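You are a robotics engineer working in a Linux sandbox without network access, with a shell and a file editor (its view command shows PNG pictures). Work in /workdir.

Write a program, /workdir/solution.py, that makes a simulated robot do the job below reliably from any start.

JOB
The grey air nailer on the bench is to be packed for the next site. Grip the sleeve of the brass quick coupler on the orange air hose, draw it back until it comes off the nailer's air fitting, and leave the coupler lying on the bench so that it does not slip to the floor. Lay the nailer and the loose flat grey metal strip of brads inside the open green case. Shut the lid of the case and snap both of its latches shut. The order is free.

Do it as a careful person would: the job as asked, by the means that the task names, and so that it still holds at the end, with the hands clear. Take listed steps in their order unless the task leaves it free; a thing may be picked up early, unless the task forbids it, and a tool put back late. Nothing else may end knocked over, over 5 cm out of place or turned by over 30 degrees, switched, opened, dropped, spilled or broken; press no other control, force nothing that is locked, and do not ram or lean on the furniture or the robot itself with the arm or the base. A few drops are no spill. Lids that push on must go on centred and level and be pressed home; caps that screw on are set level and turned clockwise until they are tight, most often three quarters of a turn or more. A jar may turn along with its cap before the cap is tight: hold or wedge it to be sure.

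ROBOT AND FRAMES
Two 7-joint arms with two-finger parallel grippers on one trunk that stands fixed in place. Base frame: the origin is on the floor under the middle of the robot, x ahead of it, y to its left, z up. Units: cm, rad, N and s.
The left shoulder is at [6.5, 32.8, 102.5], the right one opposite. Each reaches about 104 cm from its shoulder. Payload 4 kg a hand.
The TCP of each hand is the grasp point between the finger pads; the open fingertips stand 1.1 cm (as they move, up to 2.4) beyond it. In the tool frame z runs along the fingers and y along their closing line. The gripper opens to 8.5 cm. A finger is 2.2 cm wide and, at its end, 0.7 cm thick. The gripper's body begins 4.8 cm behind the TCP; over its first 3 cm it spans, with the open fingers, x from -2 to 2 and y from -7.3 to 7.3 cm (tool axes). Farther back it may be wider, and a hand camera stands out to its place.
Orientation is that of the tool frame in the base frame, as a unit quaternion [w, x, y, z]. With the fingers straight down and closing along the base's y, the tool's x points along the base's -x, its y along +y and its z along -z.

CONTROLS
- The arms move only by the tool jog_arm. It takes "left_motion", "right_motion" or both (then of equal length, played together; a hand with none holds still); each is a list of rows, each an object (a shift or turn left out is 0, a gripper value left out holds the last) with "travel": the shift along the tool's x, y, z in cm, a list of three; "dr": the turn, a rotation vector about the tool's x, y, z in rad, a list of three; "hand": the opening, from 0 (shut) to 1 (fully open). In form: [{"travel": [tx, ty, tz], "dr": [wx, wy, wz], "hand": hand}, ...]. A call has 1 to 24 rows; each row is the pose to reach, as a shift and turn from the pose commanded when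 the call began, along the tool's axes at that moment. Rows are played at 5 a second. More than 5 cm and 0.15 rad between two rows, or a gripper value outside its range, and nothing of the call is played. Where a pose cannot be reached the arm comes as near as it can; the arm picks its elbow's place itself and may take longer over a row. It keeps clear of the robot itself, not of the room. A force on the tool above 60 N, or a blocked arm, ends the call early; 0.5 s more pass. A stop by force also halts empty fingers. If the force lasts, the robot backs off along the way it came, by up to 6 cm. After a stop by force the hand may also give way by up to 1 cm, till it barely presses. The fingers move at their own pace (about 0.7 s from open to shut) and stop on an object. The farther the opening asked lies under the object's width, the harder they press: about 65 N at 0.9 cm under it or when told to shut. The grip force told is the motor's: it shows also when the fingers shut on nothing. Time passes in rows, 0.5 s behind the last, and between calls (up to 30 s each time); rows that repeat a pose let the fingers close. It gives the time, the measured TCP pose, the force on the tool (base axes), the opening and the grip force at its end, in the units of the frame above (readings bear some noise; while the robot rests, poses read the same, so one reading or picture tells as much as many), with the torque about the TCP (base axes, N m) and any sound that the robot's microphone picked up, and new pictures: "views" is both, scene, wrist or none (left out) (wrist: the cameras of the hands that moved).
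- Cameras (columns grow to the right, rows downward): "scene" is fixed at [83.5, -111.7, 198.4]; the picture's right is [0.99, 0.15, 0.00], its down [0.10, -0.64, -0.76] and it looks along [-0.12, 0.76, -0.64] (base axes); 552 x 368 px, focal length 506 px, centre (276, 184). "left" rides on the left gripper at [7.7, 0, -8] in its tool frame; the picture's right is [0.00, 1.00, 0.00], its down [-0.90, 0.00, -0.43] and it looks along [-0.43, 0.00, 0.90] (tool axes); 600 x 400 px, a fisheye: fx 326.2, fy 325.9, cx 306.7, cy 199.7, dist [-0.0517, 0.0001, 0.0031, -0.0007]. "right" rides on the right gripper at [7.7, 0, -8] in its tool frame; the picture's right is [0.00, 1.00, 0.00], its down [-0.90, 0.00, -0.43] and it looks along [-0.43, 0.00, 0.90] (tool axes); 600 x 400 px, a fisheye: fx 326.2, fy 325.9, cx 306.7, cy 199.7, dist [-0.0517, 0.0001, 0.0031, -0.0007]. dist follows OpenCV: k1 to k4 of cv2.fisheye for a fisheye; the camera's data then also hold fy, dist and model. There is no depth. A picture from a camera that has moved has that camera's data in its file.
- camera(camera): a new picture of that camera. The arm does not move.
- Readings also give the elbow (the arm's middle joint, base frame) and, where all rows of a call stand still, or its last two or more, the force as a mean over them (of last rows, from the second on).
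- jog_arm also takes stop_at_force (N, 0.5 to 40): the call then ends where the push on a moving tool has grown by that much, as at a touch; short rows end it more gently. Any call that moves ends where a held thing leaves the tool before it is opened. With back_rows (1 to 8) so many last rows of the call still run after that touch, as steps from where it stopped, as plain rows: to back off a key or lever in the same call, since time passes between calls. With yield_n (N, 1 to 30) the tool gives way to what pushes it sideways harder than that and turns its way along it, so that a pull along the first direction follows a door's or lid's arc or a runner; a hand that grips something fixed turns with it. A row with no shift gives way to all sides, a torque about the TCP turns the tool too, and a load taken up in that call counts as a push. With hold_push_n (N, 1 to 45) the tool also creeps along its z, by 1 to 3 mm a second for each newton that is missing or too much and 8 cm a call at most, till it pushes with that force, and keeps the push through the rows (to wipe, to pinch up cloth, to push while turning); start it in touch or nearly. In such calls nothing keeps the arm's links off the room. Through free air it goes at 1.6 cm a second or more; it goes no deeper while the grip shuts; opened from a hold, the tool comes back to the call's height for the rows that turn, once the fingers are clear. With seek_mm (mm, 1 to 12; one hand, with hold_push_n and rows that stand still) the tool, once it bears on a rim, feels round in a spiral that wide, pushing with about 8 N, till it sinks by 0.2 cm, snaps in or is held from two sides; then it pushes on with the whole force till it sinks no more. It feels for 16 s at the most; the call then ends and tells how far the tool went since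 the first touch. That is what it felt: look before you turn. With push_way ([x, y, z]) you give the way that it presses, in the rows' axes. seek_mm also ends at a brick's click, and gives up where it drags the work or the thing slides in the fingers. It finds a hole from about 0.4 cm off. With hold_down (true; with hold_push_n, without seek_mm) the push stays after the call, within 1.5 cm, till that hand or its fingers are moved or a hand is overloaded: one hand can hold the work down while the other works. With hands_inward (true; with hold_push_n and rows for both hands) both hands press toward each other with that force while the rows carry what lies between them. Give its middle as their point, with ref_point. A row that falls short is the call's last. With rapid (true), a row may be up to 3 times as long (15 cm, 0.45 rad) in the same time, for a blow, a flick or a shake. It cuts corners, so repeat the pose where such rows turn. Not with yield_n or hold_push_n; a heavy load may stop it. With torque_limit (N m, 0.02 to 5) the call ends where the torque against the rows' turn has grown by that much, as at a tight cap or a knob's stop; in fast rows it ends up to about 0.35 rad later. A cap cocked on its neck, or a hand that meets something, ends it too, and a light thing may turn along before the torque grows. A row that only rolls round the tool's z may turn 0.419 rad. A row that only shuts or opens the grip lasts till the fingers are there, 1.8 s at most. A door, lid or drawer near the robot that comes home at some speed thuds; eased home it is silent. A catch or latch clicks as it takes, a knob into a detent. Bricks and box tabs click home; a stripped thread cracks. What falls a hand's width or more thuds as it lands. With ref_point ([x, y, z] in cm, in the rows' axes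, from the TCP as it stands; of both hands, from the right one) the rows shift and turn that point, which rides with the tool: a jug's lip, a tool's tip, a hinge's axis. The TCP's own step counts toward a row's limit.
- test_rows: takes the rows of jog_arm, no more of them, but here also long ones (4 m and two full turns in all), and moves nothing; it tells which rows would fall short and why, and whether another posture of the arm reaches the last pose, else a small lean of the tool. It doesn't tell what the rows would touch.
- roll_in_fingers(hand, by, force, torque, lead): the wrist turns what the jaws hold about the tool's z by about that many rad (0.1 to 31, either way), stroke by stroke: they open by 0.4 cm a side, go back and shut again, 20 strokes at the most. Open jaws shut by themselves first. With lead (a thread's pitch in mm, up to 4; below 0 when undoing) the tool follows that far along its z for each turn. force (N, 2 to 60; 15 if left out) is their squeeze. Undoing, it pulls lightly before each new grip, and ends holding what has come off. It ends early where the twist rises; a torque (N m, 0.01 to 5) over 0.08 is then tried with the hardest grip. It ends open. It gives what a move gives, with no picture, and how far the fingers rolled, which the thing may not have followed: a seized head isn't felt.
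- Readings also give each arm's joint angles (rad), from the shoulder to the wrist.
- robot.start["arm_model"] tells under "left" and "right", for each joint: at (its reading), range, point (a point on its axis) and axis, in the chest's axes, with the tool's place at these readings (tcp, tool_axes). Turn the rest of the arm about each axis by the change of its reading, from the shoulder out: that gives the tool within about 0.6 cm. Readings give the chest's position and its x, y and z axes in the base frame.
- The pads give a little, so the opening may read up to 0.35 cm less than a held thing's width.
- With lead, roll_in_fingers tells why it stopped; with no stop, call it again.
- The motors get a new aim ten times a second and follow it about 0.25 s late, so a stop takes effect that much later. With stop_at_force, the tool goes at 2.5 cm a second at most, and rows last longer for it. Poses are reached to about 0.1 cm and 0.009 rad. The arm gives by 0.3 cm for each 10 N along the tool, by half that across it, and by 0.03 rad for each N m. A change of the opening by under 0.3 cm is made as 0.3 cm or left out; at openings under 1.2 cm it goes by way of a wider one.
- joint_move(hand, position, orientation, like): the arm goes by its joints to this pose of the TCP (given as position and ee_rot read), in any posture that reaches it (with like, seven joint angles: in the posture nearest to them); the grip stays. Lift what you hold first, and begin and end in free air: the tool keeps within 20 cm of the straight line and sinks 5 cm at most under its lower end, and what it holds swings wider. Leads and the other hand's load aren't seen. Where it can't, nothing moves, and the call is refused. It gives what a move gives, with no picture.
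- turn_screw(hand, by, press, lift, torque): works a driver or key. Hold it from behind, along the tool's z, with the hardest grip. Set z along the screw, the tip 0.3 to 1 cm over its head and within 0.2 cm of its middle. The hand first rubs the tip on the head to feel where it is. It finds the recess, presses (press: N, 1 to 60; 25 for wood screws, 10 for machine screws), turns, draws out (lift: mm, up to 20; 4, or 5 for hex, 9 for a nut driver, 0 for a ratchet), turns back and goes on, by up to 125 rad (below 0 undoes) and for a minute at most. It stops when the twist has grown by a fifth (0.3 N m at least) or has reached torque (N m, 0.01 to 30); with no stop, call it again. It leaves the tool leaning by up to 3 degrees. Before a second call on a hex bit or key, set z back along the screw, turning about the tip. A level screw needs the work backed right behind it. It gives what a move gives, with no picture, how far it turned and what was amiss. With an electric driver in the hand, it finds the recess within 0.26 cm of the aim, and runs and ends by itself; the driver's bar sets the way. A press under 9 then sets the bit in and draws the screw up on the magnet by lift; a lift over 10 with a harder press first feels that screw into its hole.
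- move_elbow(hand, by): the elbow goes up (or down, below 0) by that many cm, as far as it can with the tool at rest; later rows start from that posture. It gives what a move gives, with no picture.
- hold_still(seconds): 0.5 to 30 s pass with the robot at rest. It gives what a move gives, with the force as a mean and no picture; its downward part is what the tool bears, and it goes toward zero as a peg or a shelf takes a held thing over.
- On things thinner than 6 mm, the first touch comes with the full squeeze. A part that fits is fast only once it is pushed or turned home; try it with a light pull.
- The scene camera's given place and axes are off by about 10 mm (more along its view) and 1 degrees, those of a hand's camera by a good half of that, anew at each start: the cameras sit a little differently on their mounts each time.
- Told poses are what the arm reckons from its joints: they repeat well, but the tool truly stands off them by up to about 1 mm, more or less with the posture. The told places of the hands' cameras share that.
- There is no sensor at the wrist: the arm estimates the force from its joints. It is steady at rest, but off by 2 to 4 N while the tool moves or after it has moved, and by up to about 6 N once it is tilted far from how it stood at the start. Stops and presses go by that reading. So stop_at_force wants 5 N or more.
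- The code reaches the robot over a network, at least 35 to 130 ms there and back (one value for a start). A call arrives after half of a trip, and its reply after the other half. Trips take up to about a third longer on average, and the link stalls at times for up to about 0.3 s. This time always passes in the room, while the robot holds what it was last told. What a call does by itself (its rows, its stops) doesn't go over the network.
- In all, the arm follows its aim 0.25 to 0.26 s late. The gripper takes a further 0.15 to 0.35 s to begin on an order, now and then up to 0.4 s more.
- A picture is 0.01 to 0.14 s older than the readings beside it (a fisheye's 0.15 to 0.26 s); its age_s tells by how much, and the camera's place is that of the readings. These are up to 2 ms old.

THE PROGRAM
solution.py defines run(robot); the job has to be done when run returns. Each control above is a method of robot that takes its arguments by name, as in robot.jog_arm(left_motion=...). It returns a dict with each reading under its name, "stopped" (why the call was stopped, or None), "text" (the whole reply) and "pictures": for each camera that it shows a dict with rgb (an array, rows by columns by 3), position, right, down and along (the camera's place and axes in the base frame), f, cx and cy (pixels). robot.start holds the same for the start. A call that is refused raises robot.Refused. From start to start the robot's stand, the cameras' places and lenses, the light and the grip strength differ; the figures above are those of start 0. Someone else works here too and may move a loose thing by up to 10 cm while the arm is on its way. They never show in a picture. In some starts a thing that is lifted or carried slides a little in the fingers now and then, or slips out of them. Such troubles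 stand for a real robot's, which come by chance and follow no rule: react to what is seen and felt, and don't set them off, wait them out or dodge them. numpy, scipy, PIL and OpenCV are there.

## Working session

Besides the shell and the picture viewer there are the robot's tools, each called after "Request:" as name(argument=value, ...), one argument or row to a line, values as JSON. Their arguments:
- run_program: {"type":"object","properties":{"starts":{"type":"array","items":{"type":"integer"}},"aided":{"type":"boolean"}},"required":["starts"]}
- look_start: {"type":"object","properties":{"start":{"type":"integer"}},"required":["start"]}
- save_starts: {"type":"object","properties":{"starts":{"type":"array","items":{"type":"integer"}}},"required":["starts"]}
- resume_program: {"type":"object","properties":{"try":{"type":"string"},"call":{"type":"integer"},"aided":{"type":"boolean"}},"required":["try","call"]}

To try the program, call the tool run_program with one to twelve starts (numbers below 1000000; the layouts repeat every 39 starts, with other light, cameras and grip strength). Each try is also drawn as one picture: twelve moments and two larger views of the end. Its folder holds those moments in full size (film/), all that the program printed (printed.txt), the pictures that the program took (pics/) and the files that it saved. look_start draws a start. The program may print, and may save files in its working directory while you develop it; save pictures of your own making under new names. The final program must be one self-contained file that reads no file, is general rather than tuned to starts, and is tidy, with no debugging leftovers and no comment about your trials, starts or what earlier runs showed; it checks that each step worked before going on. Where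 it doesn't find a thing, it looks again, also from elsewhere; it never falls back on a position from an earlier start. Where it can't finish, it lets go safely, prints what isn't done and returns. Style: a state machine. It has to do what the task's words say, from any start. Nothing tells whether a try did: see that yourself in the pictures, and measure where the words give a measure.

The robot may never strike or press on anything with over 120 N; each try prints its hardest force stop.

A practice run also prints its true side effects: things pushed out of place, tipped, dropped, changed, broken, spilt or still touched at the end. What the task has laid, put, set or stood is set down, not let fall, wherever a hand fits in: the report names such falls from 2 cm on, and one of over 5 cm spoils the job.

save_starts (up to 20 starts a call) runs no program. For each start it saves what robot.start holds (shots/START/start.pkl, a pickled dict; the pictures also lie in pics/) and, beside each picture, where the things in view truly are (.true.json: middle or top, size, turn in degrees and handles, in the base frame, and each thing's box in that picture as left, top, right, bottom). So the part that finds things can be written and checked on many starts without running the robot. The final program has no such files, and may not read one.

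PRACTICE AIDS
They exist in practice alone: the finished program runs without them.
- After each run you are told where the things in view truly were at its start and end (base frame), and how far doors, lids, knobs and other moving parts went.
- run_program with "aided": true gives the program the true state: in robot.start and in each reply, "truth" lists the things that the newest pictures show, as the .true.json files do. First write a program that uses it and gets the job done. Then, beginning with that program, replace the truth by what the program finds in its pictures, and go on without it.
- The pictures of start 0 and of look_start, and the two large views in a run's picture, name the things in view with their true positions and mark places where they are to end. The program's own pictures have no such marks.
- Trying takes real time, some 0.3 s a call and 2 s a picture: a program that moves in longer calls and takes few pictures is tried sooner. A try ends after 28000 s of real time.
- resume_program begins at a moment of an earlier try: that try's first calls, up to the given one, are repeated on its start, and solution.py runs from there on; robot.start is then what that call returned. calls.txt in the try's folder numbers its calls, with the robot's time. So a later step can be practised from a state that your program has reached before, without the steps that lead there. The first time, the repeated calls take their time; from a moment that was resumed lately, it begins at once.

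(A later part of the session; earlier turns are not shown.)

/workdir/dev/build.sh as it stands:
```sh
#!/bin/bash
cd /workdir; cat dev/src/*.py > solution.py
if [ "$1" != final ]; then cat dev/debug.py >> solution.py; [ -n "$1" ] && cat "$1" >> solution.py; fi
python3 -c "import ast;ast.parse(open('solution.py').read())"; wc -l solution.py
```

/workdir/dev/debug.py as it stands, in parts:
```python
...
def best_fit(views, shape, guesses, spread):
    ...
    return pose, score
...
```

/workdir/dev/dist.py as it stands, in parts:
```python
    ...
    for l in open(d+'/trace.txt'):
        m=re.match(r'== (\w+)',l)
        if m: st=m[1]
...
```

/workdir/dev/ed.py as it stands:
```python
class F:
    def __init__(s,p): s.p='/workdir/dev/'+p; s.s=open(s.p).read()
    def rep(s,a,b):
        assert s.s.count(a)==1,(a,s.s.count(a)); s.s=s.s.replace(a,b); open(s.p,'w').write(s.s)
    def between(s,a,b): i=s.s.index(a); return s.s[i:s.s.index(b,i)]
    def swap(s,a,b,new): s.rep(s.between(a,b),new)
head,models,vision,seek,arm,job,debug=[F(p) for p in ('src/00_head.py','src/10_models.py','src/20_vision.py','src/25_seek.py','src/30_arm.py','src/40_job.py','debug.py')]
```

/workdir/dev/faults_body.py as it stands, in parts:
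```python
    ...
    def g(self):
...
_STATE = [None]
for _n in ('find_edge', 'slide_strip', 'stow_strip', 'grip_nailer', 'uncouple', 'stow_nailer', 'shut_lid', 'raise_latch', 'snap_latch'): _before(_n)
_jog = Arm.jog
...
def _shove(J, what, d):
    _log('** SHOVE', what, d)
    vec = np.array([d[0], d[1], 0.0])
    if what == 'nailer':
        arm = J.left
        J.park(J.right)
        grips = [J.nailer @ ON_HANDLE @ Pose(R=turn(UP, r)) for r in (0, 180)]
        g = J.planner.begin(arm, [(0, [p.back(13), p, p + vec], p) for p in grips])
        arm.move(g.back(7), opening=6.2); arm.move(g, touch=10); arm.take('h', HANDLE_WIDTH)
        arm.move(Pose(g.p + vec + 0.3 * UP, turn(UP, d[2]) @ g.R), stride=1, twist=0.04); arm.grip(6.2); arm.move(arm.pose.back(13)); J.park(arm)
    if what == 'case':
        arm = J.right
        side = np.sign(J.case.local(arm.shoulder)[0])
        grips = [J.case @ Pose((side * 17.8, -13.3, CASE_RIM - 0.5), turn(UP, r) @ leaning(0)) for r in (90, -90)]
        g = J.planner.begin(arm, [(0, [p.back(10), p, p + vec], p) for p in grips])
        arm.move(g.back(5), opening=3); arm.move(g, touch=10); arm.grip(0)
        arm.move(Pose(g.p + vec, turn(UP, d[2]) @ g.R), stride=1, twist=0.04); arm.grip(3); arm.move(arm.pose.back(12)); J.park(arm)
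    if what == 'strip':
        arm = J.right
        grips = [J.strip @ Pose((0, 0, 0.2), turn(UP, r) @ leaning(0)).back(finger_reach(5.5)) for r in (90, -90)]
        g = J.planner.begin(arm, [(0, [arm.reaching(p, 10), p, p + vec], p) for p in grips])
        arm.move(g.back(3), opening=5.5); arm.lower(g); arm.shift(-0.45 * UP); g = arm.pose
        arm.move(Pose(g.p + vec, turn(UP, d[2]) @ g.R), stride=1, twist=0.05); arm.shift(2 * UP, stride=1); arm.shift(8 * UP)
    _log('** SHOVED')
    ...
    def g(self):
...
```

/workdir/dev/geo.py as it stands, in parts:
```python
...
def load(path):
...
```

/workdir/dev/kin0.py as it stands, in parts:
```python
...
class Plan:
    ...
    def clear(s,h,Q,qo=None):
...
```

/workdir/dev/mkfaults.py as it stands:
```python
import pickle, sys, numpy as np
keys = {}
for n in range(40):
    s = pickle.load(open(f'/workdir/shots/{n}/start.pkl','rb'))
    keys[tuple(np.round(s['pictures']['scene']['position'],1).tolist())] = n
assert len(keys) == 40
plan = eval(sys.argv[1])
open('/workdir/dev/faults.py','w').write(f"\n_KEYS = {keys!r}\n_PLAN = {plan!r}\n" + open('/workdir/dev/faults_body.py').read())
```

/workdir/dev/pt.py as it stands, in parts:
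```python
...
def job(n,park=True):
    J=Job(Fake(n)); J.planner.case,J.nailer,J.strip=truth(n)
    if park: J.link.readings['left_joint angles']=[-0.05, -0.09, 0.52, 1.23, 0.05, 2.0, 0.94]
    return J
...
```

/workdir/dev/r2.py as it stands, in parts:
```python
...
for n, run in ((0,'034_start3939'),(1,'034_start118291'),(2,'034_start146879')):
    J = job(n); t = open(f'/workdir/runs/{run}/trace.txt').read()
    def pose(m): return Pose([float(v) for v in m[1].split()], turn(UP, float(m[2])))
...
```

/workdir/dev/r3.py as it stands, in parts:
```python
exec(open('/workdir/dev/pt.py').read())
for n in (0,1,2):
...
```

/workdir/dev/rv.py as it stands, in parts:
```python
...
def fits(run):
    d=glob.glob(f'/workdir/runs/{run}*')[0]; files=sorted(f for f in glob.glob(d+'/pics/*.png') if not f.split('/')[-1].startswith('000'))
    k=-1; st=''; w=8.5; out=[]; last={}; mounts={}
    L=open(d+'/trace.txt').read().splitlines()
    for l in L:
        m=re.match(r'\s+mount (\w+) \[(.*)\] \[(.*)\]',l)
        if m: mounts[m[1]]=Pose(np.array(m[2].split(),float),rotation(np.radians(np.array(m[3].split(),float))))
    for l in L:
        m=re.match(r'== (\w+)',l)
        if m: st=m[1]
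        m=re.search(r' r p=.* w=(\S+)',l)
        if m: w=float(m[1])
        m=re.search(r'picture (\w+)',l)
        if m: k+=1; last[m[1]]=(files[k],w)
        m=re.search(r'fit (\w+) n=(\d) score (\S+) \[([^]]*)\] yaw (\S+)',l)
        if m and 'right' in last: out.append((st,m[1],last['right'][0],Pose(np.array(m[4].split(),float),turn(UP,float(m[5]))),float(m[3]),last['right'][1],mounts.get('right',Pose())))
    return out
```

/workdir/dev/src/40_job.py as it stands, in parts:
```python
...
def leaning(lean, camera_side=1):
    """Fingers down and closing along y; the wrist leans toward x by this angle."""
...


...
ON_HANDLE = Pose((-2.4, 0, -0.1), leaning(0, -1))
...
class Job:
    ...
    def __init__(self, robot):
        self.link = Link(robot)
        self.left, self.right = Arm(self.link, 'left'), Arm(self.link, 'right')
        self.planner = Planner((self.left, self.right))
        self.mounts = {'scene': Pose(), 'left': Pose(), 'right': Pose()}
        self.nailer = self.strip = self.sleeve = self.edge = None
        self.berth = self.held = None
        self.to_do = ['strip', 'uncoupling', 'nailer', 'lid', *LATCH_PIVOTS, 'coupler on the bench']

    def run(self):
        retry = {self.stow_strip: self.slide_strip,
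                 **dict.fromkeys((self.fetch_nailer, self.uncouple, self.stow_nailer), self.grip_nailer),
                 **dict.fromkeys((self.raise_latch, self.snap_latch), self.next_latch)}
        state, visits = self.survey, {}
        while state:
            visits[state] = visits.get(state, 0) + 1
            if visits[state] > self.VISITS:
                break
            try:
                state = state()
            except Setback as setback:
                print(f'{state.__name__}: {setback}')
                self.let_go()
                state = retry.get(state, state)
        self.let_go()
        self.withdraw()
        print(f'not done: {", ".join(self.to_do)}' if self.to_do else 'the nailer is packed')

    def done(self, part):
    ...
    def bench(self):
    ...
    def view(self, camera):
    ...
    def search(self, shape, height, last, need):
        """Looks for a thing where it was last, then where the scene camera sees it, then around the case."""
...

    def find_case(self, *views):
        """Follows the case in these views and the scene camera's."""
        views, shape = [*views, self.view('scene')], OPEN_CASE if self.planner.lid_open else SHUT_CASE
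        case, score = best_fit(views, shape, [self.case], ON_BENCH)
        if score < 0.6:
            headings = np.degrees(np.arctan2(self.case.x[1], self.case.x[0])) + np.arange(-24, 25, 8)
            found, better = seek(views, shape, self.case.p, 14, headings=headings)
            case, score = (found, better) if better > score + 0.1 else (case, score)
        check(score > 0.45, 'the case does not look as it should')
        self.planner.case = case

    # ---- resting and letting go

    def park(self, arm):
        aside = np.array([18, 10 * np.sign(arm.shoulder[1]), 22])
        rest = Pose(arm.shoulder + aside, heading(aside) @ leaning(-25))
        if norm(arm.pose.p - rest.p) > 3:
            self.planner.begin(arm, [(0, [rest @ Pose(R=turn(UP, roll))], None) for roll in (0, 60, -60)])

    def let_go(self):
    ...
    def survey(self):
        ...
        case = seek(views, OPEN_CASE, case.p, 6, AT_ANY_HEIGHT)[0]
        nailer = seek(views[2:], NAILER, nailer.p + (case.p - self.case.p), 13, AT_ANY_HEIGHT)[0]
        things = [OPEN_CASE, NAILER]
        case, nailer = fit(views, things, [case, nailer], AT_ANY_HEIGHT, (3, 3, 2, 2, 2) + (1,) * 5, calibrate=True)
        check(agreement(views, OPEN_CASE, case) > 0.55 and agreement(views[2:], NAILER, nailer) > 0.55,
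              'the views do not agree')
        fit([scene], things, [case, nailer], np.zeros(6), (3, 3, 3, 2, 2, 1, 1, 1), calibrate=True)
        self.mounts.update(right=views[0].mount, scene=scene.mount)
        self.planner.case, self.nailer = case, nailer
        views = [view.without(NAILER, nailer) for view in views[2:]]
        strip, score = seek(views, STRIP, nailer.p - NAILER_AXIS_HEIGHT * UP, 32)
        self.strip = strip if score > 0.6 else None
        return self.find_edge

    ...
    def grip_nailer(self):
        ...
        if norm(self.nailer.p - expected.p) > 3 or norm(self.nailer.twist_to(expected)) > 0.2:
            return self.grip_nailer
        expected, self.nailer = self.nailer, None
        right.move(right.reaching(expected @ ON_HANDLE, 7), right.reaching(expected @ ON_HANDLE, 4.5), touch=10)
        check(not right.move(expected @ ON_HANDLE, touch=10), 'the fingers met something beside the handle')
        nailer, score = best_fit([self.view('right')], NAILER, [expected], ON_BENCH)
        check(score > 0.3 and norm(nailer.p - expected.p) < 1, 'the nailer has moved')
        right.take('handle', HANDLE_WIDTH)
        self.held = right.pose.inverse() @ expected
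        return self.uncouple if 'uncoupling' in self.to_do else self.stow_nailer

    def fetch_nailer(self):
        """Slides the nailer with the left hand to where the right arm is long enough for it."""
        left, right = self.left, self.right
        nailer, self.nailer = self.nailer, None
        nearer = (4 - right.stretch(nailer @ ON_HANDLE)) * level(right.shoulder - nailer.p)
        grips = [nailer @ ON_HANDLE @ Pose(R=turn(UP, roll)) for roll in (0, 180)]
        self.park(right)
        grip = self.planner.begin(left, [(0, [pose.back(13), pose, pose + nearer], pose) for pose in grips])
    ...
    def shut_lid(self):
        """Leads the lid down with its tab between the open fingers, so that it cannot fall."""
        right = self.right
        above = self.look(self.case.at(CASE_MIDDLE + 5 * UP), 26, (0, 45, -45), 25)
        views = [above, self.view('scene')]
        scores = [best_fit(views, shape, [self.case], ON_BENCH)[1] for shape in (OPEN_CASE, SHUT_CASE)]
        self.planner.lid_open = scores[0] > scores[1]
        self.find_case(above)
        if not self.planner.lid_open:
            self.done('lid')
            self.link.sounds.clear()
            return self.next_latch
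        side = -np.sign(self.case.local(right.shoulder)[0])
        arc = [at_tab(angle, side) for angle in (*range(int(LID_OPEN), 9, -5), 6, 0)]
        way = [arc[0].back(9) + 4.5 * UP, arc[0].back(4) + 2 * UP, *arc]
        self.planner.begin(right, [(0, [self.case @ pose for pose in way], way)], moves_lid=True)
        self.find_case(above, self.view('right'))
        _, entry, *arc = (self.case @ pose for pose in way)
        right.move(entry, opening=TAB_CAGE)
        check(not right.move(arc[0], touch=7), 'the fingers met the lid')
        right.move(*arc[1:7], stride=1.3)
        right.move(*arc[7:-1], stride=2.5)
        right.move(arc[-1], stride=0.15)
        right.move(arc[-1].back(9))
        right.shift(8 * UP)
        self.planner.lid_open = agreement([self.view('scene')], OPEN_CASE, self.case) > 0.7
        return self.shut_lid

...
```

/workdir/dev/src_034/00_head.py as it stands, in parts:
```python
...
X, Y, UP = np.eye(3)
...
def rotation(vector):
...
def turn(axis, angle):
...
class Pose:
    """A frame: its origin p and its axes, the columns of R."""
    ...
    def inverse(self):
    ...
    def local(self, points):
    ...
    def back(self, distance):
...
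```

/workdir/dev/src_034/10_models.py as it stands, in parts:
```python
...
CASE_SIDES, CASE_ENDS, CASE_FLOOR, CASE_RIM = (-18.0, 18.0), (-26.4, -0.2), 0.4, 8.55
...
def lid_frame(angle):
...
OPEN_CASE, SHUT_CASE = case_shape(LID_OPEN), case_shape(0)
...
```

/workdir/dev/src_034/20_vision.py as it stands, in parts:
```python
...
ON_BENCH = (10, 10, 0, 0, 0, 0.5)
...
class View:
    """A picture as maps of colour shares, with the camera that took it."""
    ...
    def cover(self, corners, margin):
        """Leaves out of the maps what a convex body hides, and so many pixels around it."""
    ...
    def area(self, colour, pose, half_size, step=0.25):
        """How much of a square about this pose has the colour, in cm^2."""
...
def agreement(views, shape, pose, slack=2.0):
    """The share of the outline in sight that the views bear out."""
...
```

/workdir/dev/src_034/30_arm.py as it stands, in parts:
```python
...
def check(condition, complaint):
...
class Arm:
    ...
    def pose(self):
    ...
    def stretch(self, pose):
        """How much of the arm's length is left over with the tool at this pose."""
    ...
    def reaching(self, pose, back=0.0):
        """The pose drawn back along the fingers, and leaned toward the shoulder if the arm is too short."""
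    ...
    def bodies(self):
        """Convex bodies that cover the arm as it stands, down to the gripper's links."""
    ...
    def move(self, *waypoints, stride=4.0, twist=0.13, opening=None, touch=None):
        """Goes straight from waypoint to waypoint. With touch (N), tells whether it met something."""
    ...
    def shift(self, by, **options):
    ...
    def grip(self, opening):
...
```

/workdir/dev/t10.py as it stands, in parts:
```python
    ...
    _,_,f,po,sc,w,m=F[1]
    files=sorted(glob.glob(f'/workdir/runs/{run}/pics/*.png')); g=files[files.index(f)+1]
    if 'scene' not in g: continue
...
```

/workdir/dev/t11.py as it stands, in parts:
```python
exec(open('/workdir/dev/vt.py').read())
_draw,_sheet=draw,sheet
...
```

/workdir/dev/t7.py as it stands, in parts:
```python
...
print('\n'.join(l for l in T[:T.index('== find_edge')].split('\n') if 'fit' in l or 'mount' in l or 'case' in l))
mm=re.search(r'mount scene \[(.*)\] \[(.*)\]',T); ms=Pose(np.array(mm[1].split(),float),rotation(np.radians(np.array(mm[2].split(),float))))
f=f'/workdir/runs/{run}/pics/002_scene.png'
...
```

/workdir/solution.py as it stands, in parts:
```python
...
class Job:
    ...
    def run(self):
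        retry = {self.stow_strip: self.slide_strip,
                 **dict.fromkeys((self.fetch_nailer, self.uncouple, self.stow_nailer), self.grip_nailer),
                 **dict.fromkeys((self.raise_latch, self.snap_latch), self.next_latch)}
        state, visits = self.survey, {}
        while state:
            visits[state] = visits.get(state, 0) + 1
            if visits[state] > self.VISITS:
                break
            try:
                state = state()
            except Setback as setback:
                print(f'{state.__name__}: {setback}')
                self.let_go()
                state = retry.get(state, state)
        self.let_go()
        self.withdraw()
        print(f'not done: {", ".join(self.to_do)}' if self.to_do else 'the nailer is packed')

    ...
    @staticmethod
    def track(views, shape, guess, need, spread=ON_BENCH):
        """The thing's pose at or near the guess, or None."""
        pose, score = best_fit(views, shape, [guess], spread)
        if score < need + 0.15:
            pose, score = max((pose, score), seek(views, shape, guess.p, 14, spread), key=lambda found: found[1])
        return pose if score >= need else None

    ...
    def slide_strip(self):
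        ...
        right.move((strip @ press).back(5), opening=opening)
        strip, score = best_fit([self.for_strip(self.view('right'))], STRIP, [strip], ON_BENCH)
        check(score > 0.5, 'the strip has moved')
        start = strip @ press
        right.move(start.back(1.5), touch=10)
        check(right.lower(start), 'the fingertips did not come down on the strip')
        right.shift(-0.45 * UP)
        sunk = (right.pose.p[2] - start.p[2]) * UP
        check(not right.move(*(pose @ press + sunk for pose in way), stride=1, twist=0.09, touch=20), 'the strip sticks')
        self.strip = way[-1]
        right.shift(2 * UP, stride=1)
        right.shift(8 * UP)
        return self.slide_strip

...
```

```bash
cd /workdir && cat dev/vt.py; cat > dev/r4.py <<'EOF'
exec(open('/workdir/dev/vt.py').read())
import re, os
for d in sorted(glob.glob('/workdir/runs/034_*')) + ['/workdir/runs/036_start4'] + sorted(glob.glob('/workdir/runs/026_*')):
    t = open(d + '/trace.txt').read()
    if '== shut_lid' not in t: continue
    m = re.search(r'case \[([^]]*)\] yaw (\S+)', t[t.index('mount scene'):]); case = Pose(np.array(m[1].split(), float), turn(UP, float(m[2])))
    files = sorted(f for f in glob.glob(d + '/pics/*.png') if not os.path.basename(f).startswith('000'))
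    k = -1; st = ''; row = []
    for l in t.splitlines():
        m = re.match(r'== (\w+)', l)
        if m:
            st = m[1]
            if st == 'shut_lid': row.append('|')
        m = re.search(r'picture (\w+)', l)
        if m:
            k += 1
            if st == 'shut_lid':
                j = json.load(open(files[k][:-4] + '.json')); j = dict(j, rgb=cv2.imread(files[k])[..., ::-1])
                v = View(j)
                row.append(f"{m[1][0]}{v.area('green', case @ lid_frame(90) @ Pose((0, -17, 0)), 8):.0f}")
    print(d[14:], *row)
EOF
python3 dev/r4.py
```

```text
import glob,json,sys,time
exec(''.join(open(f).read() for f in sorted(glob.glob('/workdir/dev/src/[012]*.py'))))
from PIL import Image
np.set_printoptions(precision=2,suppress=True,linewidth=200)
def pic(path):
    c=json.load(open(path.replace('.png','.json'))); c['rgb']=np.array(Image.open(path).convert('RGB'))
    for k in ('position','right','down','along'): c[k]=np.array(c[k],float)
    return c
CAM=Pose((7.7,0,-8),np.column_stack([(0,1,0),unit(np.array([-.9026,0,-.4307])),unit(np.array([-.4307,0,.9026]))]))
def view(path,mount=Pose(),opening=8.5):
    c=pic(path); hand=None
    if c.get('model')=='fisheye':
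        hand=Pose(c['position'],np.column_stack([c[k] for k in ('right','down','along')]))@CAM.inverse()
    v=View(c,mount,hand,opening); v.path=path; return v
def yaw(p): return np.degrees(np.arctan2(p.x[1],p.x[0]))
def tcase(t):
    R=turn(UP,t['yaw']); return Pose(np.array([*t['centre'][:2],90])+15.88*R[:,1],R)
def tnailer(t):
    R=turn(UP,t['yaw']-90); return Pose(np.array(t['centre'])-4*R[:,1]+2.9*R[:,0],R)
def tstrip(t): return Pose([*t['centre'][:2],t['centre'][2]-0.1],turn(UP,t['yaw']))
def truth(s):
    T={t['name']:t for t in json.load(open(f'/workdir/shots/{s}/pics/000_scene.true.json'))['things']}
    return tcase(T['sanding case']),tnailer(T['brad nailer']),(tstrip(T['brad strip']) if 'brad strip' in T else None)
def draw(v,items,sc=2,mode='rgb'):
    im=v.lens['rgb'].copy() if mode=='rgb' else np.repeat((np.nan_to_num(v.maps[mode],nan=0.3)*255).astype(np.uint8)[...,None],3,2)
    if mode=='rgb': im[np.isnan(v.maps['grey'])]//=2
    im=cv2.resize(im,None,fx=sc,fy=sc,interpolation=cv2.INTER_CUBIC)
    for sh,po in items:
        P,sl,gap,con=v.edge_gaps(sh,po,1)
        for uv,g,c in zip(v.project(P),gap,con):
            cv2.circle(im,tuple(((uv+.5)*sc).astype(int)),1,(0,255,0) if abs(g)<1 and c>.3 else (255,0,0) if c>.3 and g>0 else (0,90,255) if c>.3 else (255,255,0),-1)
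    return im
def sheet(ims,cols,out='/workdir/view/m.png'):
    h=max(i.shape[0] for i in ims); w=max(i.shape[1] for i in ims); W=np.zeros((h*((len(ims)+cols-1)//cols),w*cols,3),np.uint8)
    for k,i in enumerate(ims): W[h*(k//cols):h*(k//cols)+i.shape[0],w*(k%cols):w*(k%cols)+i.shape[1]]=i
    Image.fromarray(W).save(out)
def mnt(v):
    m=v.told.inverse()@v.camera; return np.r_[m.p,np.degrees(Rotation.from_matrix(m.R).as_rotvec())]
034_start118291 | r222 s256 s256 r233 s256 s0 | r0 s0 s0
034_start146879 | r0 s256 s256 r191 s256 s0 | r0 s0 s0
034_start175467 | r0 s256 s256 r233 s256 s0 | r0 s0 s0
034_start204055 | r225 s182 s183 r237 s256 s0 | r0 s0 s0
034_start232643 | r0 s256 s256 r236 s256 s0 | r0 s0 s0
034_start261231 | r0 s256 s256 r223 s256 s0 | r0 s0 s0
034_start289819 | r225 s256 s256 r226 s256 s0 | r0 s0 s0
034_start318408 | r0 s256 s256 r233 s256 s0 | r0 s0 s0
034_start32527 | r223 s256 s256 r241 s256 s0 | r0 s0 s0
034_start3939 | r0 s256 s256 r241 s256 s0 | r0 s0 s0
034_start61115 | r0 s256 s256 r236 s256 s0 | r0 s0 s0
034_start89703 | r0 s256 s256 r237 s256 s0 | r0 s0 s0
036_start4 | r67 s246 s246
026_start11 | r0 s256 s256 r208 s256 s0 | r0 s0 s0
026_start12 | r0 s256 s256 r225 s256 s0 | r0 s0 s0
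026_start13 | r222 s256 s256 r243 s256 s0 | r0 s0 s0
026_start14 | r0 s256 s256 r219 s256 s0 | r0 s0 s0
026_start15 | r222 s256 s256 r229 s256 s97 | r0 s94 s95
026_start16 | r0 s256 s256 r243 s256 s0 | r0 s0 s0
026_start17 | r222 s1 s1 r237 s256 s0 | r0 s0 s0
026_start18 | r0 s256 s256 r237 s256 s0 | r0 s0 s0
026_start19 | r224 s256 s256 r230 s256 s0 | r0 s0 s0
026_start20 | r0 s256 s256 r230 s256 s0 | r0 s0 s0
026_start21 | r222 s245 s245 r230 s256 s0 | r0 s0 s0
026_start22 | r0 s256 s256 r225 s256 s0 | r0 s0 s0
```

```bash
cd /workdir && cat > /tmp/e.py <<'EOF'
exec(open('/workdir/dev/ed.py').read())
job.swap('''    def find_case(self, *views):''','''    # ---- resting and letting go''','''    def fit_case(self, views, shape):
        """The case's pose at or near its last one, and how well the shape fits there."""
        case, score = best_fit(views, shape, [self.case], ON_BENCH)
        if score < 0.6:
            headings = np.degrees(np.arctan2(self.case.x[1], self.case.x[0])) + np.arange(-24, 25, 8)
            found, better = seek(views, shape, self.case.p, 14, headings=headings)
            if better > score + 0.1:
                return found, better
        return case, score

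    def find_case(self, *views):
        """Follows the case in these views and the scene camera's."""
        case, score = self.fit_case([*views, self.view('scene')], OPEN_CASE if self.planner.lid_open else SHUT_CASE)
        check(score > 0.45, 'the case does not look as it should')
        self.planner.case = case

''')
EOF
python3 /tmp/e.py; grep -n -A22 "def fit_case" dev/src/40_job.py; cat > dev/r5.py <<'EOF'
exec(open('/workdir/dev/vt.py').read())
exec(open('/workdir/dev/pt.py').read())
import re, os
for d in sorted(glob.glob('/workdir/runs/034_*')) + ['/workdir/runs/036_start4'] + sorted(glob.glob('/workdir/runs/026_*')):
    t = open(d + '/trace.txt').read()
    if '== shut_lid' not in t: continue
    J = job(0)
    m = re.search(r'case \[([^]]*)\] yaw (\S+)', t[t.index('mount scene'):]); J.planner.case = Pose(np.array(m[1].split(), float), turn(UP, float(m[2])))
    mounts = {m[1]: Pose(np.array(m[2].split(),float),rotation(np.radians(np.array(m[3].split(),float)))) for m in re.finditer(r'mount (\w+) \[(.*)\] \[(.*)\]', t)}
    files = sorted(f for f in glob.glob(d + '/pics/*.png') if not os.path.basename(f).startswith('000'))
    k = -1; st = ''; row = []; views = []
    for l in t.splitlines():
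        m = re.match(r'== (\w+)', l)
        if m: st = m[1]; views = []
        m = re.search(r' ([rl]) p=.* q=(\[.*?\])', l)
        if m: J.link.readings[{'r': 'right', 'l': 'left'}[m[1]] + '_joint angles'] = eval(m[2])
        m = re.search(r'picture (\w+)', l)
        if m:
            k += 1
            if st == 'shut_lid' and len(views) < 2:
                v = view(files[k], mounts[m[1]]); views.append(v)
                if m[1] == 'scene':
                    for body in J.left.bodies() + J.right.bodies(): v.cover(body, 2)
                    row.append('/'.join(f'{J.fit_case(views, s)[1]:.2f}' for s in (OPEN_CASE, SHUT_CASE)))
    print(d[14:], *row)
EOF
python3 dev/r5.py
```

```text
148:    def fit_case(self, views, shape):
149-        """The case's pose at or near its last one, and how well the shape fits there."""
150-        case, score = best_fit(views, shape, [self.case], ON_BENCH)
151-        if score < 0.6:
152-            headings = np.degrees(np.arctan2(self.case.x[1], self.case.x[0])) + np.arange(-24, 25, 8)
153-            found, better = seek(views, shape, self.case.p, 14, headings=headings)
154-            if better > score + 0.1:
155-                return found, better
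156-        return case, score
157-
158-    def find_case(self, *views):
159-        """Follows the case in these views and the scene camera's."""
160-        case, score = self.fit_case([*views, self.view('scene')], OPEN_CASE if self.planner.lid_open else SHUT_CASE)
161-        check(score > 0.45, 'the case does not look as it should')
162-        self.planner.case = case
163-
164-    # ---- resting and letting go
165-
166-    def park(self, arm):
167-        aside = np.array([18, 10 * np.sign(arm.shoulder[1]), 22])
168-        rest = Pose(arm.shoulder + aside, heading(aside) @ leaning(-25))
169-        if norm(arm.pose.p - rest.p) > 3:
170-            self.planner.begin(arm, [(0, [rest @ Pose(R=turn(UP, roll))], None) for roll in (0, 60, -60)])
034_start118291 0.91/0.50 0.44/0.92
034_start146879 0.96/0.44 0.40/0.82
034_start175467 0.97/0.51 0.36/0.83
034_start204055 0.91/0.51 0.38/0.84
034_start232643 0.89/0.32 0.42/0.71
034_start261231 0.91/0.55 0.34/0.87
034_start289819 0.94/0.46 0.41/0.84
034_start318408 0.86/0.58 0.39/0.87
034_start32527 0.86/0.62 0.40/0.97
034_start3939 0.95/0.66 0.33/0.84
034_start61115 0.82/0.53 0.37/0.80
034_start89703 0.86/0.47 0.39/0.89
036_start4 0.72/0.68
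026_start11 0.83/0.53 0.44/0.94
026_start12 0.93/0.56 0.39/0.87
026_start13 0.89/0.68 0.41/0.97
026_start14 0.91/0.59 0.34/0.84
026_start15 0.82/0.71 0.37/0.87
026_start16 0.94/0.49 0.40/0.82
026_start17 0.96/0.54 0.25/0.88
026_start18 0.89/0.42 0.35/0.88
026_start19 0.96/0.66 0.40/0.94
026_start20 0.94/0.37 0.43/0.82
026_start21 0.94/0.64 0.41/0.93
026_start22 0.95/0.46 0.40/0.80
```

```bash
cd /workdir && cat > /tmp/e.py <<'EOF'
exec(open('/workdir/dev/ed.py').read())
job.rep('''        scores = [best_fit(views, shape, [self.case], ON_BENCH)[1] for shape in (OPEN_CASE, SHUT_CASE)]
        self.planner.lid_open = scores[0] > scores[1]
        self.find_case(above)
        if not self.planner.lid_open:
            self.done('lid')
            self.link.sounds.clear()
            return self.next_latch
''','''        opened, shut = (self.fit_case(views, shape)[1] for shape in (OPEN_CASE, SHUT_CASE))
        self.planner.lid_open = shut < opened + 0.13
        self.find_case(above)
        if not self.planner.lid_open:
            self.done('lid')
            return self.next_latch
''')
job.rep('''        self.planner.lid_open = agreement([self.view('scene')], OPEN_CASE, self.case) > 0.7
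''','''        self.link.sounds.clear()
        self.planner.lid_open = agreement([self.view('scene')], OPEN_CASE, self.case) > 0.7
''')
job.rep("(self.raise_latch, self.snap_latch), self.next_latch)","(self.raise_latch, self.snap_latch), self.shut_lid)")
job.rep('''        self.held = right.pose.inverse() @ expected
        return self.uncouple if 'uncoupling' in self.to_do else self.stow_nailer
''','''        self.held = right.pose.inverse() @ expected
        if 'uncoupling' not in self.to_do:
            return self.stow_nailer
        strayed = (expected.p - self.nailer_first_seen) @ expected.x
        if strayed > 2:
            # Away from the edge that the hose hangs over, the coupler will stay on the bench.
            right.shift(-strayed * expected.x + 0.3 * UP, stride=1)
            right.shift(-0.3 * UP)
        return self.uncouple
''')
job.rep("        self.planner.case, self.nailer = case, nailer\n","        self.planner.case, self.nailer, self.nailer_first_seen = case, nailer, nailer.p\n")
job.rep("        self.berth = self.held = None\n","        self.nailer_first_seen = self.berth = self.held = None\n")
EOF
python3 /tmp/e.py
python3 - <<'EOF'
import re
s=open('/workdir/dev/faults_body.py').read()
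s=s.replace("""        arm = J.left
        J.park(J.right)
""","""        arm = J.left if J.right.stretch(J.nailer @ ON_HANDLE) < 20 else J.right
        J.park(J.right)
""")
s=s.replace("""        side = np.sign(J.case.local(arm.shoulder)[0])
        grips = [J.case @ Pose((side * 17.8, -13.3, CASE_RIM - 0.5), turn(UP, r) @ leaning(0)) for r in (90, -90)]
""","""        grips = [J.case @ Pose((x, -26.2, CASE_RIM - 0.5), turn(UP, r) @ leaning(0)) for r in (0, 180) for x in ((-3,) if J.case.x[0] < .5 else (-15,))]
""")
s=s.replace("arm.move(g.back(5), opening=3); arm.move(g, touch=10); arm.grip(0)","arm.move(g.back(5), opening=3); arm.move(g, touch=10); arm.grip(0)")
s=s.replace("[(0, [p.back(10), p, p + vec], p) for p in grips]","[(0, [arm.reaching(p, 10), p, p + vec], p) for p in grips]")
s=s.replace("arm.grip(3); arm.move(arm.pose.back(12))","arm.grip(3); arm.move(arm.reaching(arm.pose, 12))")
open('/workdir/dev/faults_body.py','w').write(s)
EOF
python3 dev/mkfaults.py "{
5:{'shove nailer@grip_nailer':(-5,7,0)},
1:{'shove nailer@grip_nailer':(6,6,-20),'shove case@shut_lid':(-2,-7,0)},
4:{'shove case@stow_strip':(0,7,0)},
3:{'shove case@shut_lid':(-5,4,0)},
}" && dev/build.sh dev/faults.py
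```

```text
1389 solution.py
```

Request:
run_program(
  starts=[5,1,4,3],
  aided=true,
)

```text
start 5: the program ran to its end; ended at 449 s after 253 calls; force stops 0; side effects: none; picture: runs/037_start5/film.png
truly, at the start (base frame, cm): air hose coupler middle [41.0, 21.9, 93.0], turned -135.0 degrees; brad nailer middle [46.9, 10.3, 93.0], turned -135.0 degrees; sanding case middle [73.7, -17.9, 94.2], turned -27.0 degrees; brad strip middle [29.0, 12.0, 90.1], turned 135.0 degrees; sanding case lid middle [82.3, -1.1, 111.7], turned to 100.0 degrees (shut 0.0, open 100.0); sanding case latch middle [57.8, -25.5, 95.7], turned to 70.0 degrees (shut 0.0, open 70.0); sanding case latch middle [77.0, -35.3, 95.7], turned to 70.0 degrees (shut 0.0, open 70.0); driver bit middle [64.4, 33.5, 121.5], turned 46.0 degrees; driver bit middle [66.4, 32.7, 121.5], turned 34.0 degrees; driver bit middle [68.1, 31.0, 121.5], turned 43.0 degrees; nailer magazine cover middle [41.4, 7.0, 93.8], slid to 0.0 (shut 0.0, open 12.5); nailer trigger middle [49.2, 9.2, 93.0], slid to -0.0 (shut 0.0, open 0.7); driver bit middle [69.9, 29.4, 121.5], turned 40.0 degrees; driver bit middle [71.0, 27.1, 121.5], turned 42.0 degrees; driver bit middle [73.5, 25.9, 121.5], turned 64.0 degrees; nailer safety nose middle [45.3, -1.4, 93.0], slid to -0.0 (shut 0.0, open 0.7)
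truly, at the end (base frame, cm): air hose coupler middle [39.3, 25.8, 91.4], turned -134.0 degrees; brad nailer middle [69.2, -13.4, 93.4], turned -27.0 degrees; sanding case middle [73.8, -17.8, 94.2], turned -27.0 degrees; sanding case lid middle [75.0, -15.6, 99.2], turned to -0.0 degrees (shut 0.0, open 100.0); sanding case latch middle [58.8, -23.6, 98.3], turned to 0.0 degrees (shut 0.0, open 70.0); sanding case latch middle [78.1, -33.3, 98.3], turned to 0.0 degrees (shut 0.0, open 70.0); driver bit middle [64.4, 33.5, 121.5], turned 46.0 degrees; driver bit middle [66.4, 32.7, 121.5], turned 34.0 degrees
truly, parts that move: sanding case lid turns from 0 (shut) to 100 (open) degrees: 100 at the start, -0 to 100 on the way, -0 at the end; sanding case latch turns from 0 (shut) to 70 (open) degrees: 70 at the start, 2.5 to 70 on the way, 2.5 at the end; sanding case latch turns from 0 (shut) to 70 (open) degrees: 70 at the start, 70 to 70 on the way, 70 at the end; nailer magazine cover slides from 0 (shut) to 125 (open) mm: 0 at the start, 0 to 0 on the way, 0 at the end; nailer trigger slides from 0 (shut) to 7 (open) mm: -0 at the start, -0 to -0 on the way, -0 at the end; nailer safety nose slides from 0 (shut) to 7 (open) mm: -0 at the start, -0 to -0 on the way, -0 at the end; sanding case latch turns from 0 (shut) to 70 (open) degrees: -0 at the start, -0 to -0 on the way, 0 at the end; sanding case latch turns from 0 (shut) to 70 (open) degrees: 70 at the start, -0 to 70 on the way, -0 at the end
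5 {'shove nailer@grip_nailer': (-5, 7, 0)}
the nailer is packed

start 1: the program ran to its end; ended at 423 s after 257 calls; force stops 0; side effects: sanding case was pushed out of place; picture: runs/037_start1/film.png
truly, at the start (base frame, cm): air hose coupler middle [44.5, -8.5, 93.0], turned -180.0 degrees; brad nailer middle [40.5, -20.9, 93.0], turned -180.0 degrees; sanding case middle [39.5, -59.8, 94.2], turned -72.0 degrees; brad strip middle [29.0, -7.0, 90.1], turned 90.0 degrees; sanding case lid middle [57.4, -54.0, 111.7], turned to 100.0 degrees (shut 0.0, open 100.0); sanding case latch middle [22.9, -53.9, 95.7], turned to 70.0 degrees (shut 0.0, open 70.0); sanding case latch middle [29.5, -74.4, 95.7], turned to 70.0 degrees (shut 0.0, open 70.0); nailer safety nose middle [31.0, -28.0, 93.0], slid to -0.0 (shut 0.0, open 0.7); nailer trigger middle [41.2, -23.3, 93.0], slid to -0.0 (shut 0.0, open 0.7); nailer magazine cover middle [34.2, -19.4, 93.8], slid to 0.0 (shut 0.0, open 12.5); driver bit middle [69.4, -32.3, 121.5], turned -24.0 degrees; carpenter pencil middle [74.4, -43.4, 121.6], turned -88.0 degrees; carpenter pencil middle [68.5, -61.7, 121.6], turned -84.0 degrees
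truly, at the end (base frame, cm): air hose coupler middle [52.9, -6.5, 91.4], turned 168.0 degrees; brad nailer middle [37.3, -60.7, 93.4], turned -159.0 degrees; sanding case middle [37.3, -66.1, 94.2], turned -70.0 degrees; sanding case lid middle [39.7, -65.2, 99.2], turned to -0.0 degrees (shut 0.0, open 100.0); sanding case latch middle [22.4, -60.1, 98.3], turned to 0.0 degrees (shut 0.0, open 70.0); sanding case latch middle [30.0, -80.4, 98.3], turned to 0.0 degrees (shut 0.0, open 70.0)
truly, parts that move: sanding case lid turns from 0 (shut) to 100 (open) degrees: 100 at the start, -0 to 100 on the way, -0 at the end; sanding case latch turns from 0 (shut) to 70 (open) degrees: 70 at the start, 70 to 70 on the way, 70 at the end; sanding case latch turns from 0 (shut) to 70 (open) degrees: 70 at the start, 70 to 70 on the way, 70 at the end; nailer safety nose slides from 0 (shut) to 7 (open) mm: -0 at the start, -0 to -0 on the way, -0 at the end; nailer trigger slides from 0 (shut) to 7 (open) mm: -0 at the start, -0 to -0 on the way, -0 at the end; nailer magazine cover slides from 0 (shut) to 125 (open) mm: 0 at the start, 0 to 0 on the way, 0 at the end; sanding case latch turns from 0 (shut) to 70 (open) degrees: 70 at the start, 0 to 70 on the way, 0 at the end; sanding case latch turns from 0 (shut) to 70 (open) degrees: 70 at the start, 70 to 70 on the way, 70 at the end
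1 {'shove nailer@grip_nailer': (6, 6, -20), 'shove case@shut_lid': (-2, -7, 0)}
the nailer is packed

start 4: the program ran to its end; ended at 394 s after 233 calls; force stops 0; side effects: sanding case was pushed out of place; picture: runs/037_start4/film.png
truly, at the start (base frame, cm): air hose coupler middle [44.5, -8.5, 93.0], turned -180.0 degrees; brad nailer middle [40.5, -20.9, 93.0], turned -180.0 degrees; sanding case middle [39.5, -59.8, 94.2], turned -72.0 degrees; brad strip middle [29.0, -7.0, 90.1], turned 90.0 degrees; sanding case lid middle [57.4, -54.0, 111.7], turned to 100.0 degrees (shut 0.0, open 100.0); sanding case latch middle [22.9, -53.9, 95.7], turned to 70.0 degrees (shut 0.0, open 70.0); sanding case latch middle [29.5, -74.4, 95.7], turned to 70.0 degrees (shut 0.0, open 70.0); nailer safety nose middle [31.0, -28.0, 93.0], slid to -0.0 (shut 0.0, open 0.7); nailer trigger middle [41.2, -23.3, 93.0], slid to -0.0 (shut 0.0, open 0.7); nailer magazine cover middle [34.2, -19.4, 93.8], slid to 0.0 (shut 0.0, open 12.5); driver bit middle [69.3, -35.4, 121.5], turned 7.0 degrees; driver bit middle [69.4, -32.3, 121.5], turned -24.0 degrees; driver bit middle [69.3, -26.1, 121.5], turned -3.0 degrees; driver bit middle [70.3, -28.6, 121.5], turned 19.0 degrees; driver bit middle [70.2, -23.6, 121.5], turned -5.0 degrees; driver bit middle [70.1, -21.2, 121.5], turned -2.0 degrees
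truly, at the end (base frame, cm): air hose coupler middle [44.1, -4.8, 91.4], turned -180.0 degrees; brad nailer middle [39.2, -46.9, 93.4], turned -73.0 degrees; sanding case middle [39.3, -53.1, 94.2], turned -73.0 degrees; sanding case lid middle [41.8, -52.4, 99.2], turned to -0.0 degrees (shut 0.0, open 100.0); sanding case latch middle [24.9, -46.2, 98.3], turned to 0.0 degrees (shut 0.0, open 70.0); sanding case latch middle [31.1, -66.9, 98.3], turned to 0.0 degrees (shut 0.0, open 70.0)
truly, parts that move: sanding case lid turns from 0 (shut) to 100 (open) degrees: 100 at the start, -0 to 100 on the way, -0 at the end; sanding case latch turns from 0 (shut) to 70 (open) degrees: 70 at the start, 70 to 70 on the way, 70 at the end; sanding case latch turns from 0 (shut) to 70 (open) degrees: 70 at the start, 70 to 70 on the way, 70 at the end; nailer safety nose slides from 0 (shut) to 7 (open) mm: -0 at the start, -0 to -0 on the way, -0 at the end; nailer trigger slides from 0 (shut) to 7 (open) mm: -0 at the start, -0 to -0 on the way, -0 at the end; nailer magazine cover slides from 0 (shut) to 125 (open) mm: 0 at the start, 0 to 0 on the way, 0 at the end; sanding case latch turns from 0 (shut) to 70 (open) degrees: 70 at the start, 70 to 70 on the way, 70 at the end; sanding case latch turns from 0 (shut) to 70 (open) degrees: 70 at the start, 70 to 70 on the way, 70 at the end
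4 {'shove case@stow_strip': (0, 7, 0)}
the nailer is packed

start 3: the program ran to its end; ended at 407 s after 235 calls; force stops 0; side effects: sanding case was pushed out of place; picture: runs/037_start3/film.png
truly, at the start (base frame, cm): air hose coupler middle [44.6, 25.4, 93.0], turned -135.0 degrees; brad nailer middle [50.5, 13.9, 93.0], turned -135.0 degrees; sanding case middle [77.3, -14.4, 94.2], turned -27.0 degrees; brad strip middle [32.5, 15.6, 90.1], turned 135.0 degrees; sanding case lid middle [85.8, 2.4, 111.7], turned to 100.0 degrees (shut 0.0, open 100.0); sanding case latch middle [61.3, -21.9, 95.7], turned to 70.0 degrees (shut 0.0, open 70.0); sanding case latch middle [80.6, -31.7, 95.7], turned to 70.0 degrees (shut 0.0, open 70.0); nailer magazine cover middle [44.9, 10.5, 93.8], slid to 0.0 (shut 0.0, open 12.5); driver bit middle [67.9, 37.0, 121.5], turned 46.0 degrees; nailer trigger middle [52.7, 12.7, 93.0], slid to -0.0 (shut 0.0, open 0.7); driver bit middle [69.9, 36.2, 121.5], turned 34.0 degrees; driver bit middle [71.6, 34.6, 121.5], turned 43.0 degrees; driver bit middle [73.4, 32.9, 121.5], turned 40.0 degrees; driver bit middle [74.5, 30.6, 121.5], turned 42.0 degrees; nailer safety nose middle [48.8, 2.1, 93.0], slid to -0.0 (shut 0.0, open 0.7); driver bit middle [77.0, 29.5, 121.5], turned 64.0 degrees
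truly, at the end (base frame, cm): air hose coupler middle [41.6, 28.0, 91.4], turned -135.0 degrees; brad nailer middle [69.4, -6.9, 93.4], turned -30.0 degrees; sanding case middle [73.0, -11.6, 94.2], turned -30.0 degrees; sanding case lid middle [74.2, -9.4, 99.2], turned to -0.0 degrees (shut 0.0, open 100.0); sanding case latch middle [57.7, -16.4, 98.3], turned to 0.0 degrees (shut 0.0, open 70.0); sanding case latch middle [76.3, -27.3, 98.3], turned to 0.0 degrees (shut 0.0, open 70.0); driver bit middle [67.9, 37.0, 121.5], turned 46.0 degrees
truly, parts that move: sanding case lid turns from 0 (shut) to 100 (open) degrees: 100 at the start, -0 to 100 on the way, -0 at the end; sanding case latch turns from 0 (shut) to 70 (open) degrees: 70 at the start, 70 to 70 on the way, 70 at the end; sanding case latch turns from 0 (shut) to 70 (open) degrees: 70 at the start, 70 to 70 on the way, 70 at the end; nailer magazine cover slides from 0 (shut) to 125 (open) mm: 0 at the start, 0 to 0 on the way, 0 at the end; nailer trigger slides from 0 (shut) to 7 (open) mm: -0 at the start, -0 to -0 on the way, -0 at the end; nailer safety nose slides from 0 (shut) to 7 (open) mm: -0 at the start, -0 to -0 on the way, -0 at the end; sanding case latch turns from 0 (shut) to 70 (open) degrees: 70 at the start, 70 to 70 on the way, 70 at the end; sanding case latch turns from 0 (shut) to 70 (open) degrees: 70 at the start, 4.1 to 70 on the way, 4.4 at the end
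3 {'shove case@shut_lid': (-5, 4, 0)}
the nailer is packed
```

```bash
cd /workdir && cat > /tmp/e.py <<'EOF'
exec(open('/workdir/dev/ed.py').read())
job.rep("def track(views, shape, guess, need, spread=ON_BENCH):","def track(views, shape, guess, need):")
job.rep("pose, score = best_fit(views, shape, [guess], spread)\n        if score < need","pose, score = best_fit(views, shape, [guess], ON_BENCH)\n        if score < need")
job.rep("seek(views, shape, guess.p, 14, spread)","seek(views, shape, guess.p, 14)")
job.rep("""            except Setback as setback:
                print(f'{state.__name__}: {setback}')""","""            except (Setback, ValueError) as setback:
                print(f'{state.__name__}: {setback}')""")
job.rep("""        check(not right.move(*(pose @ press + sunk for pose in way), stride=1, twist=0.09, touch=20), 'the strip sticks')
""","""        stuck = right.move(*(pose @ press + sunk for pose in way), stride=1, twist=0.09, touch=20)
        check(not stuck, 'the strip sticks')
""")
EOF
python3 /tmp/e.py; dev/build.sh final; awk 'length>120{print FILENAME": "FNR": "length}' solution.py; python3 -m pyflakes solution.py 2>&1 | head; python3 - <<'EOF'
import ast,re,collections
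s=open('/workdir/solution.py').read(); t=ast.parse(s)
names=collections.Counter(re.findall(r'[A-Za-z_]\w*',s))
defs=set()
for n in ast.walk(t):
    if isinstance(n,(ast.FunctionDef,ast.ClassDef)): defs.add(n.name)
    if isinstance(n,ast.Name) and isinstance(n.ctx,ast.Store): defs.add(n.id)
    if isinstance(n,ast.Attribute) and isinstance(n.ctx,ast.Store): defs.add(n.attr)
    if isinstance(n,ast.arg): defs.add(n.arg)
print('once:',[d for d in defs if names[d]<2])
for f in ast.walk(t):
    if isinstance(f,ast.FunctionDef):
        st={n.id for n in ast.walk(f) if isinstance(n,ast.Name) and isinstance(n.ctx,ast.Store)}|{a.arg for a in f.args.args}
        ld={n.id for n in ast.walk(f) if isinstance(n,ast.Name) and isinstance(n.ctx,ast.Load)}
        if st-ld-{'_'}: print(f.name, st-ld-{'_'})
EOF
grep -n "#" solution.py | grep -v "# ----"; grep -n -i -E "open\(|truth|start [0-9]|trial|debug|pickle" solution.py
```

```text
1221 solution.py
python3.13: No module named pyflakes
once: ['__add__', '__matmul__']
143:# The case: origin on the bench under the middle of the hinge, x along the hinge, y to the back.
161:# The nailer: origin in the middle of the handle, x to the air fitting, y to the nose.
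172:# The coupler's sleeve: origin in its middle, x to the hose.
175:# The strip: origin under its middle, x along it.
179:# The hand, in the tool's frame. The balls (x, y, z, radius) cover its body first, then its fingers.
635:# In the nailer's frame: upright, where the handle is nearest to the centre of mass and still clear of the trigger.
916:            # The strip follows a turn of the fingers only while it slides, so it goes round in small circles.
951:        # It is raised well behind the edge, so that it stays on the bench should it slip.
1037:            # Away from the edge that the hose hangs over, the coupler will stay on the bench.
1203:            # The hand follows the closing fingers, so that the one on the lid keeps its place.
```

```bash
cd /workdir && cp solution.py dev/final_a.py && md5sum solution.py && python3 -c "
r=list(range(23,39))+list(range(12,23))+list(range(0,12))
n=[39*(9001+311*i)+x for i,x in enumerate(r)]
print(n[:12]);print(n[12:24]);print(n[24:36]);print(n[36:])"
```

```text
62d840e06d7a75353a4d992ae32132f6  solution.py
[351062, 363192, 375322, 387452, 399582, 411712, 423842, 435972, 448102, 460232, 472362, 484492]
[496622, 508752, 520882, 533012, 545115, 557245, 569375, 581505, 593635, 605765, 617895, 630025]
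[642155, 654285, 666415, 678522, 690652, 702782, 714912, 727042, 739172, 751302, 763432, 775562]
[787692, 799822, 811952]
```

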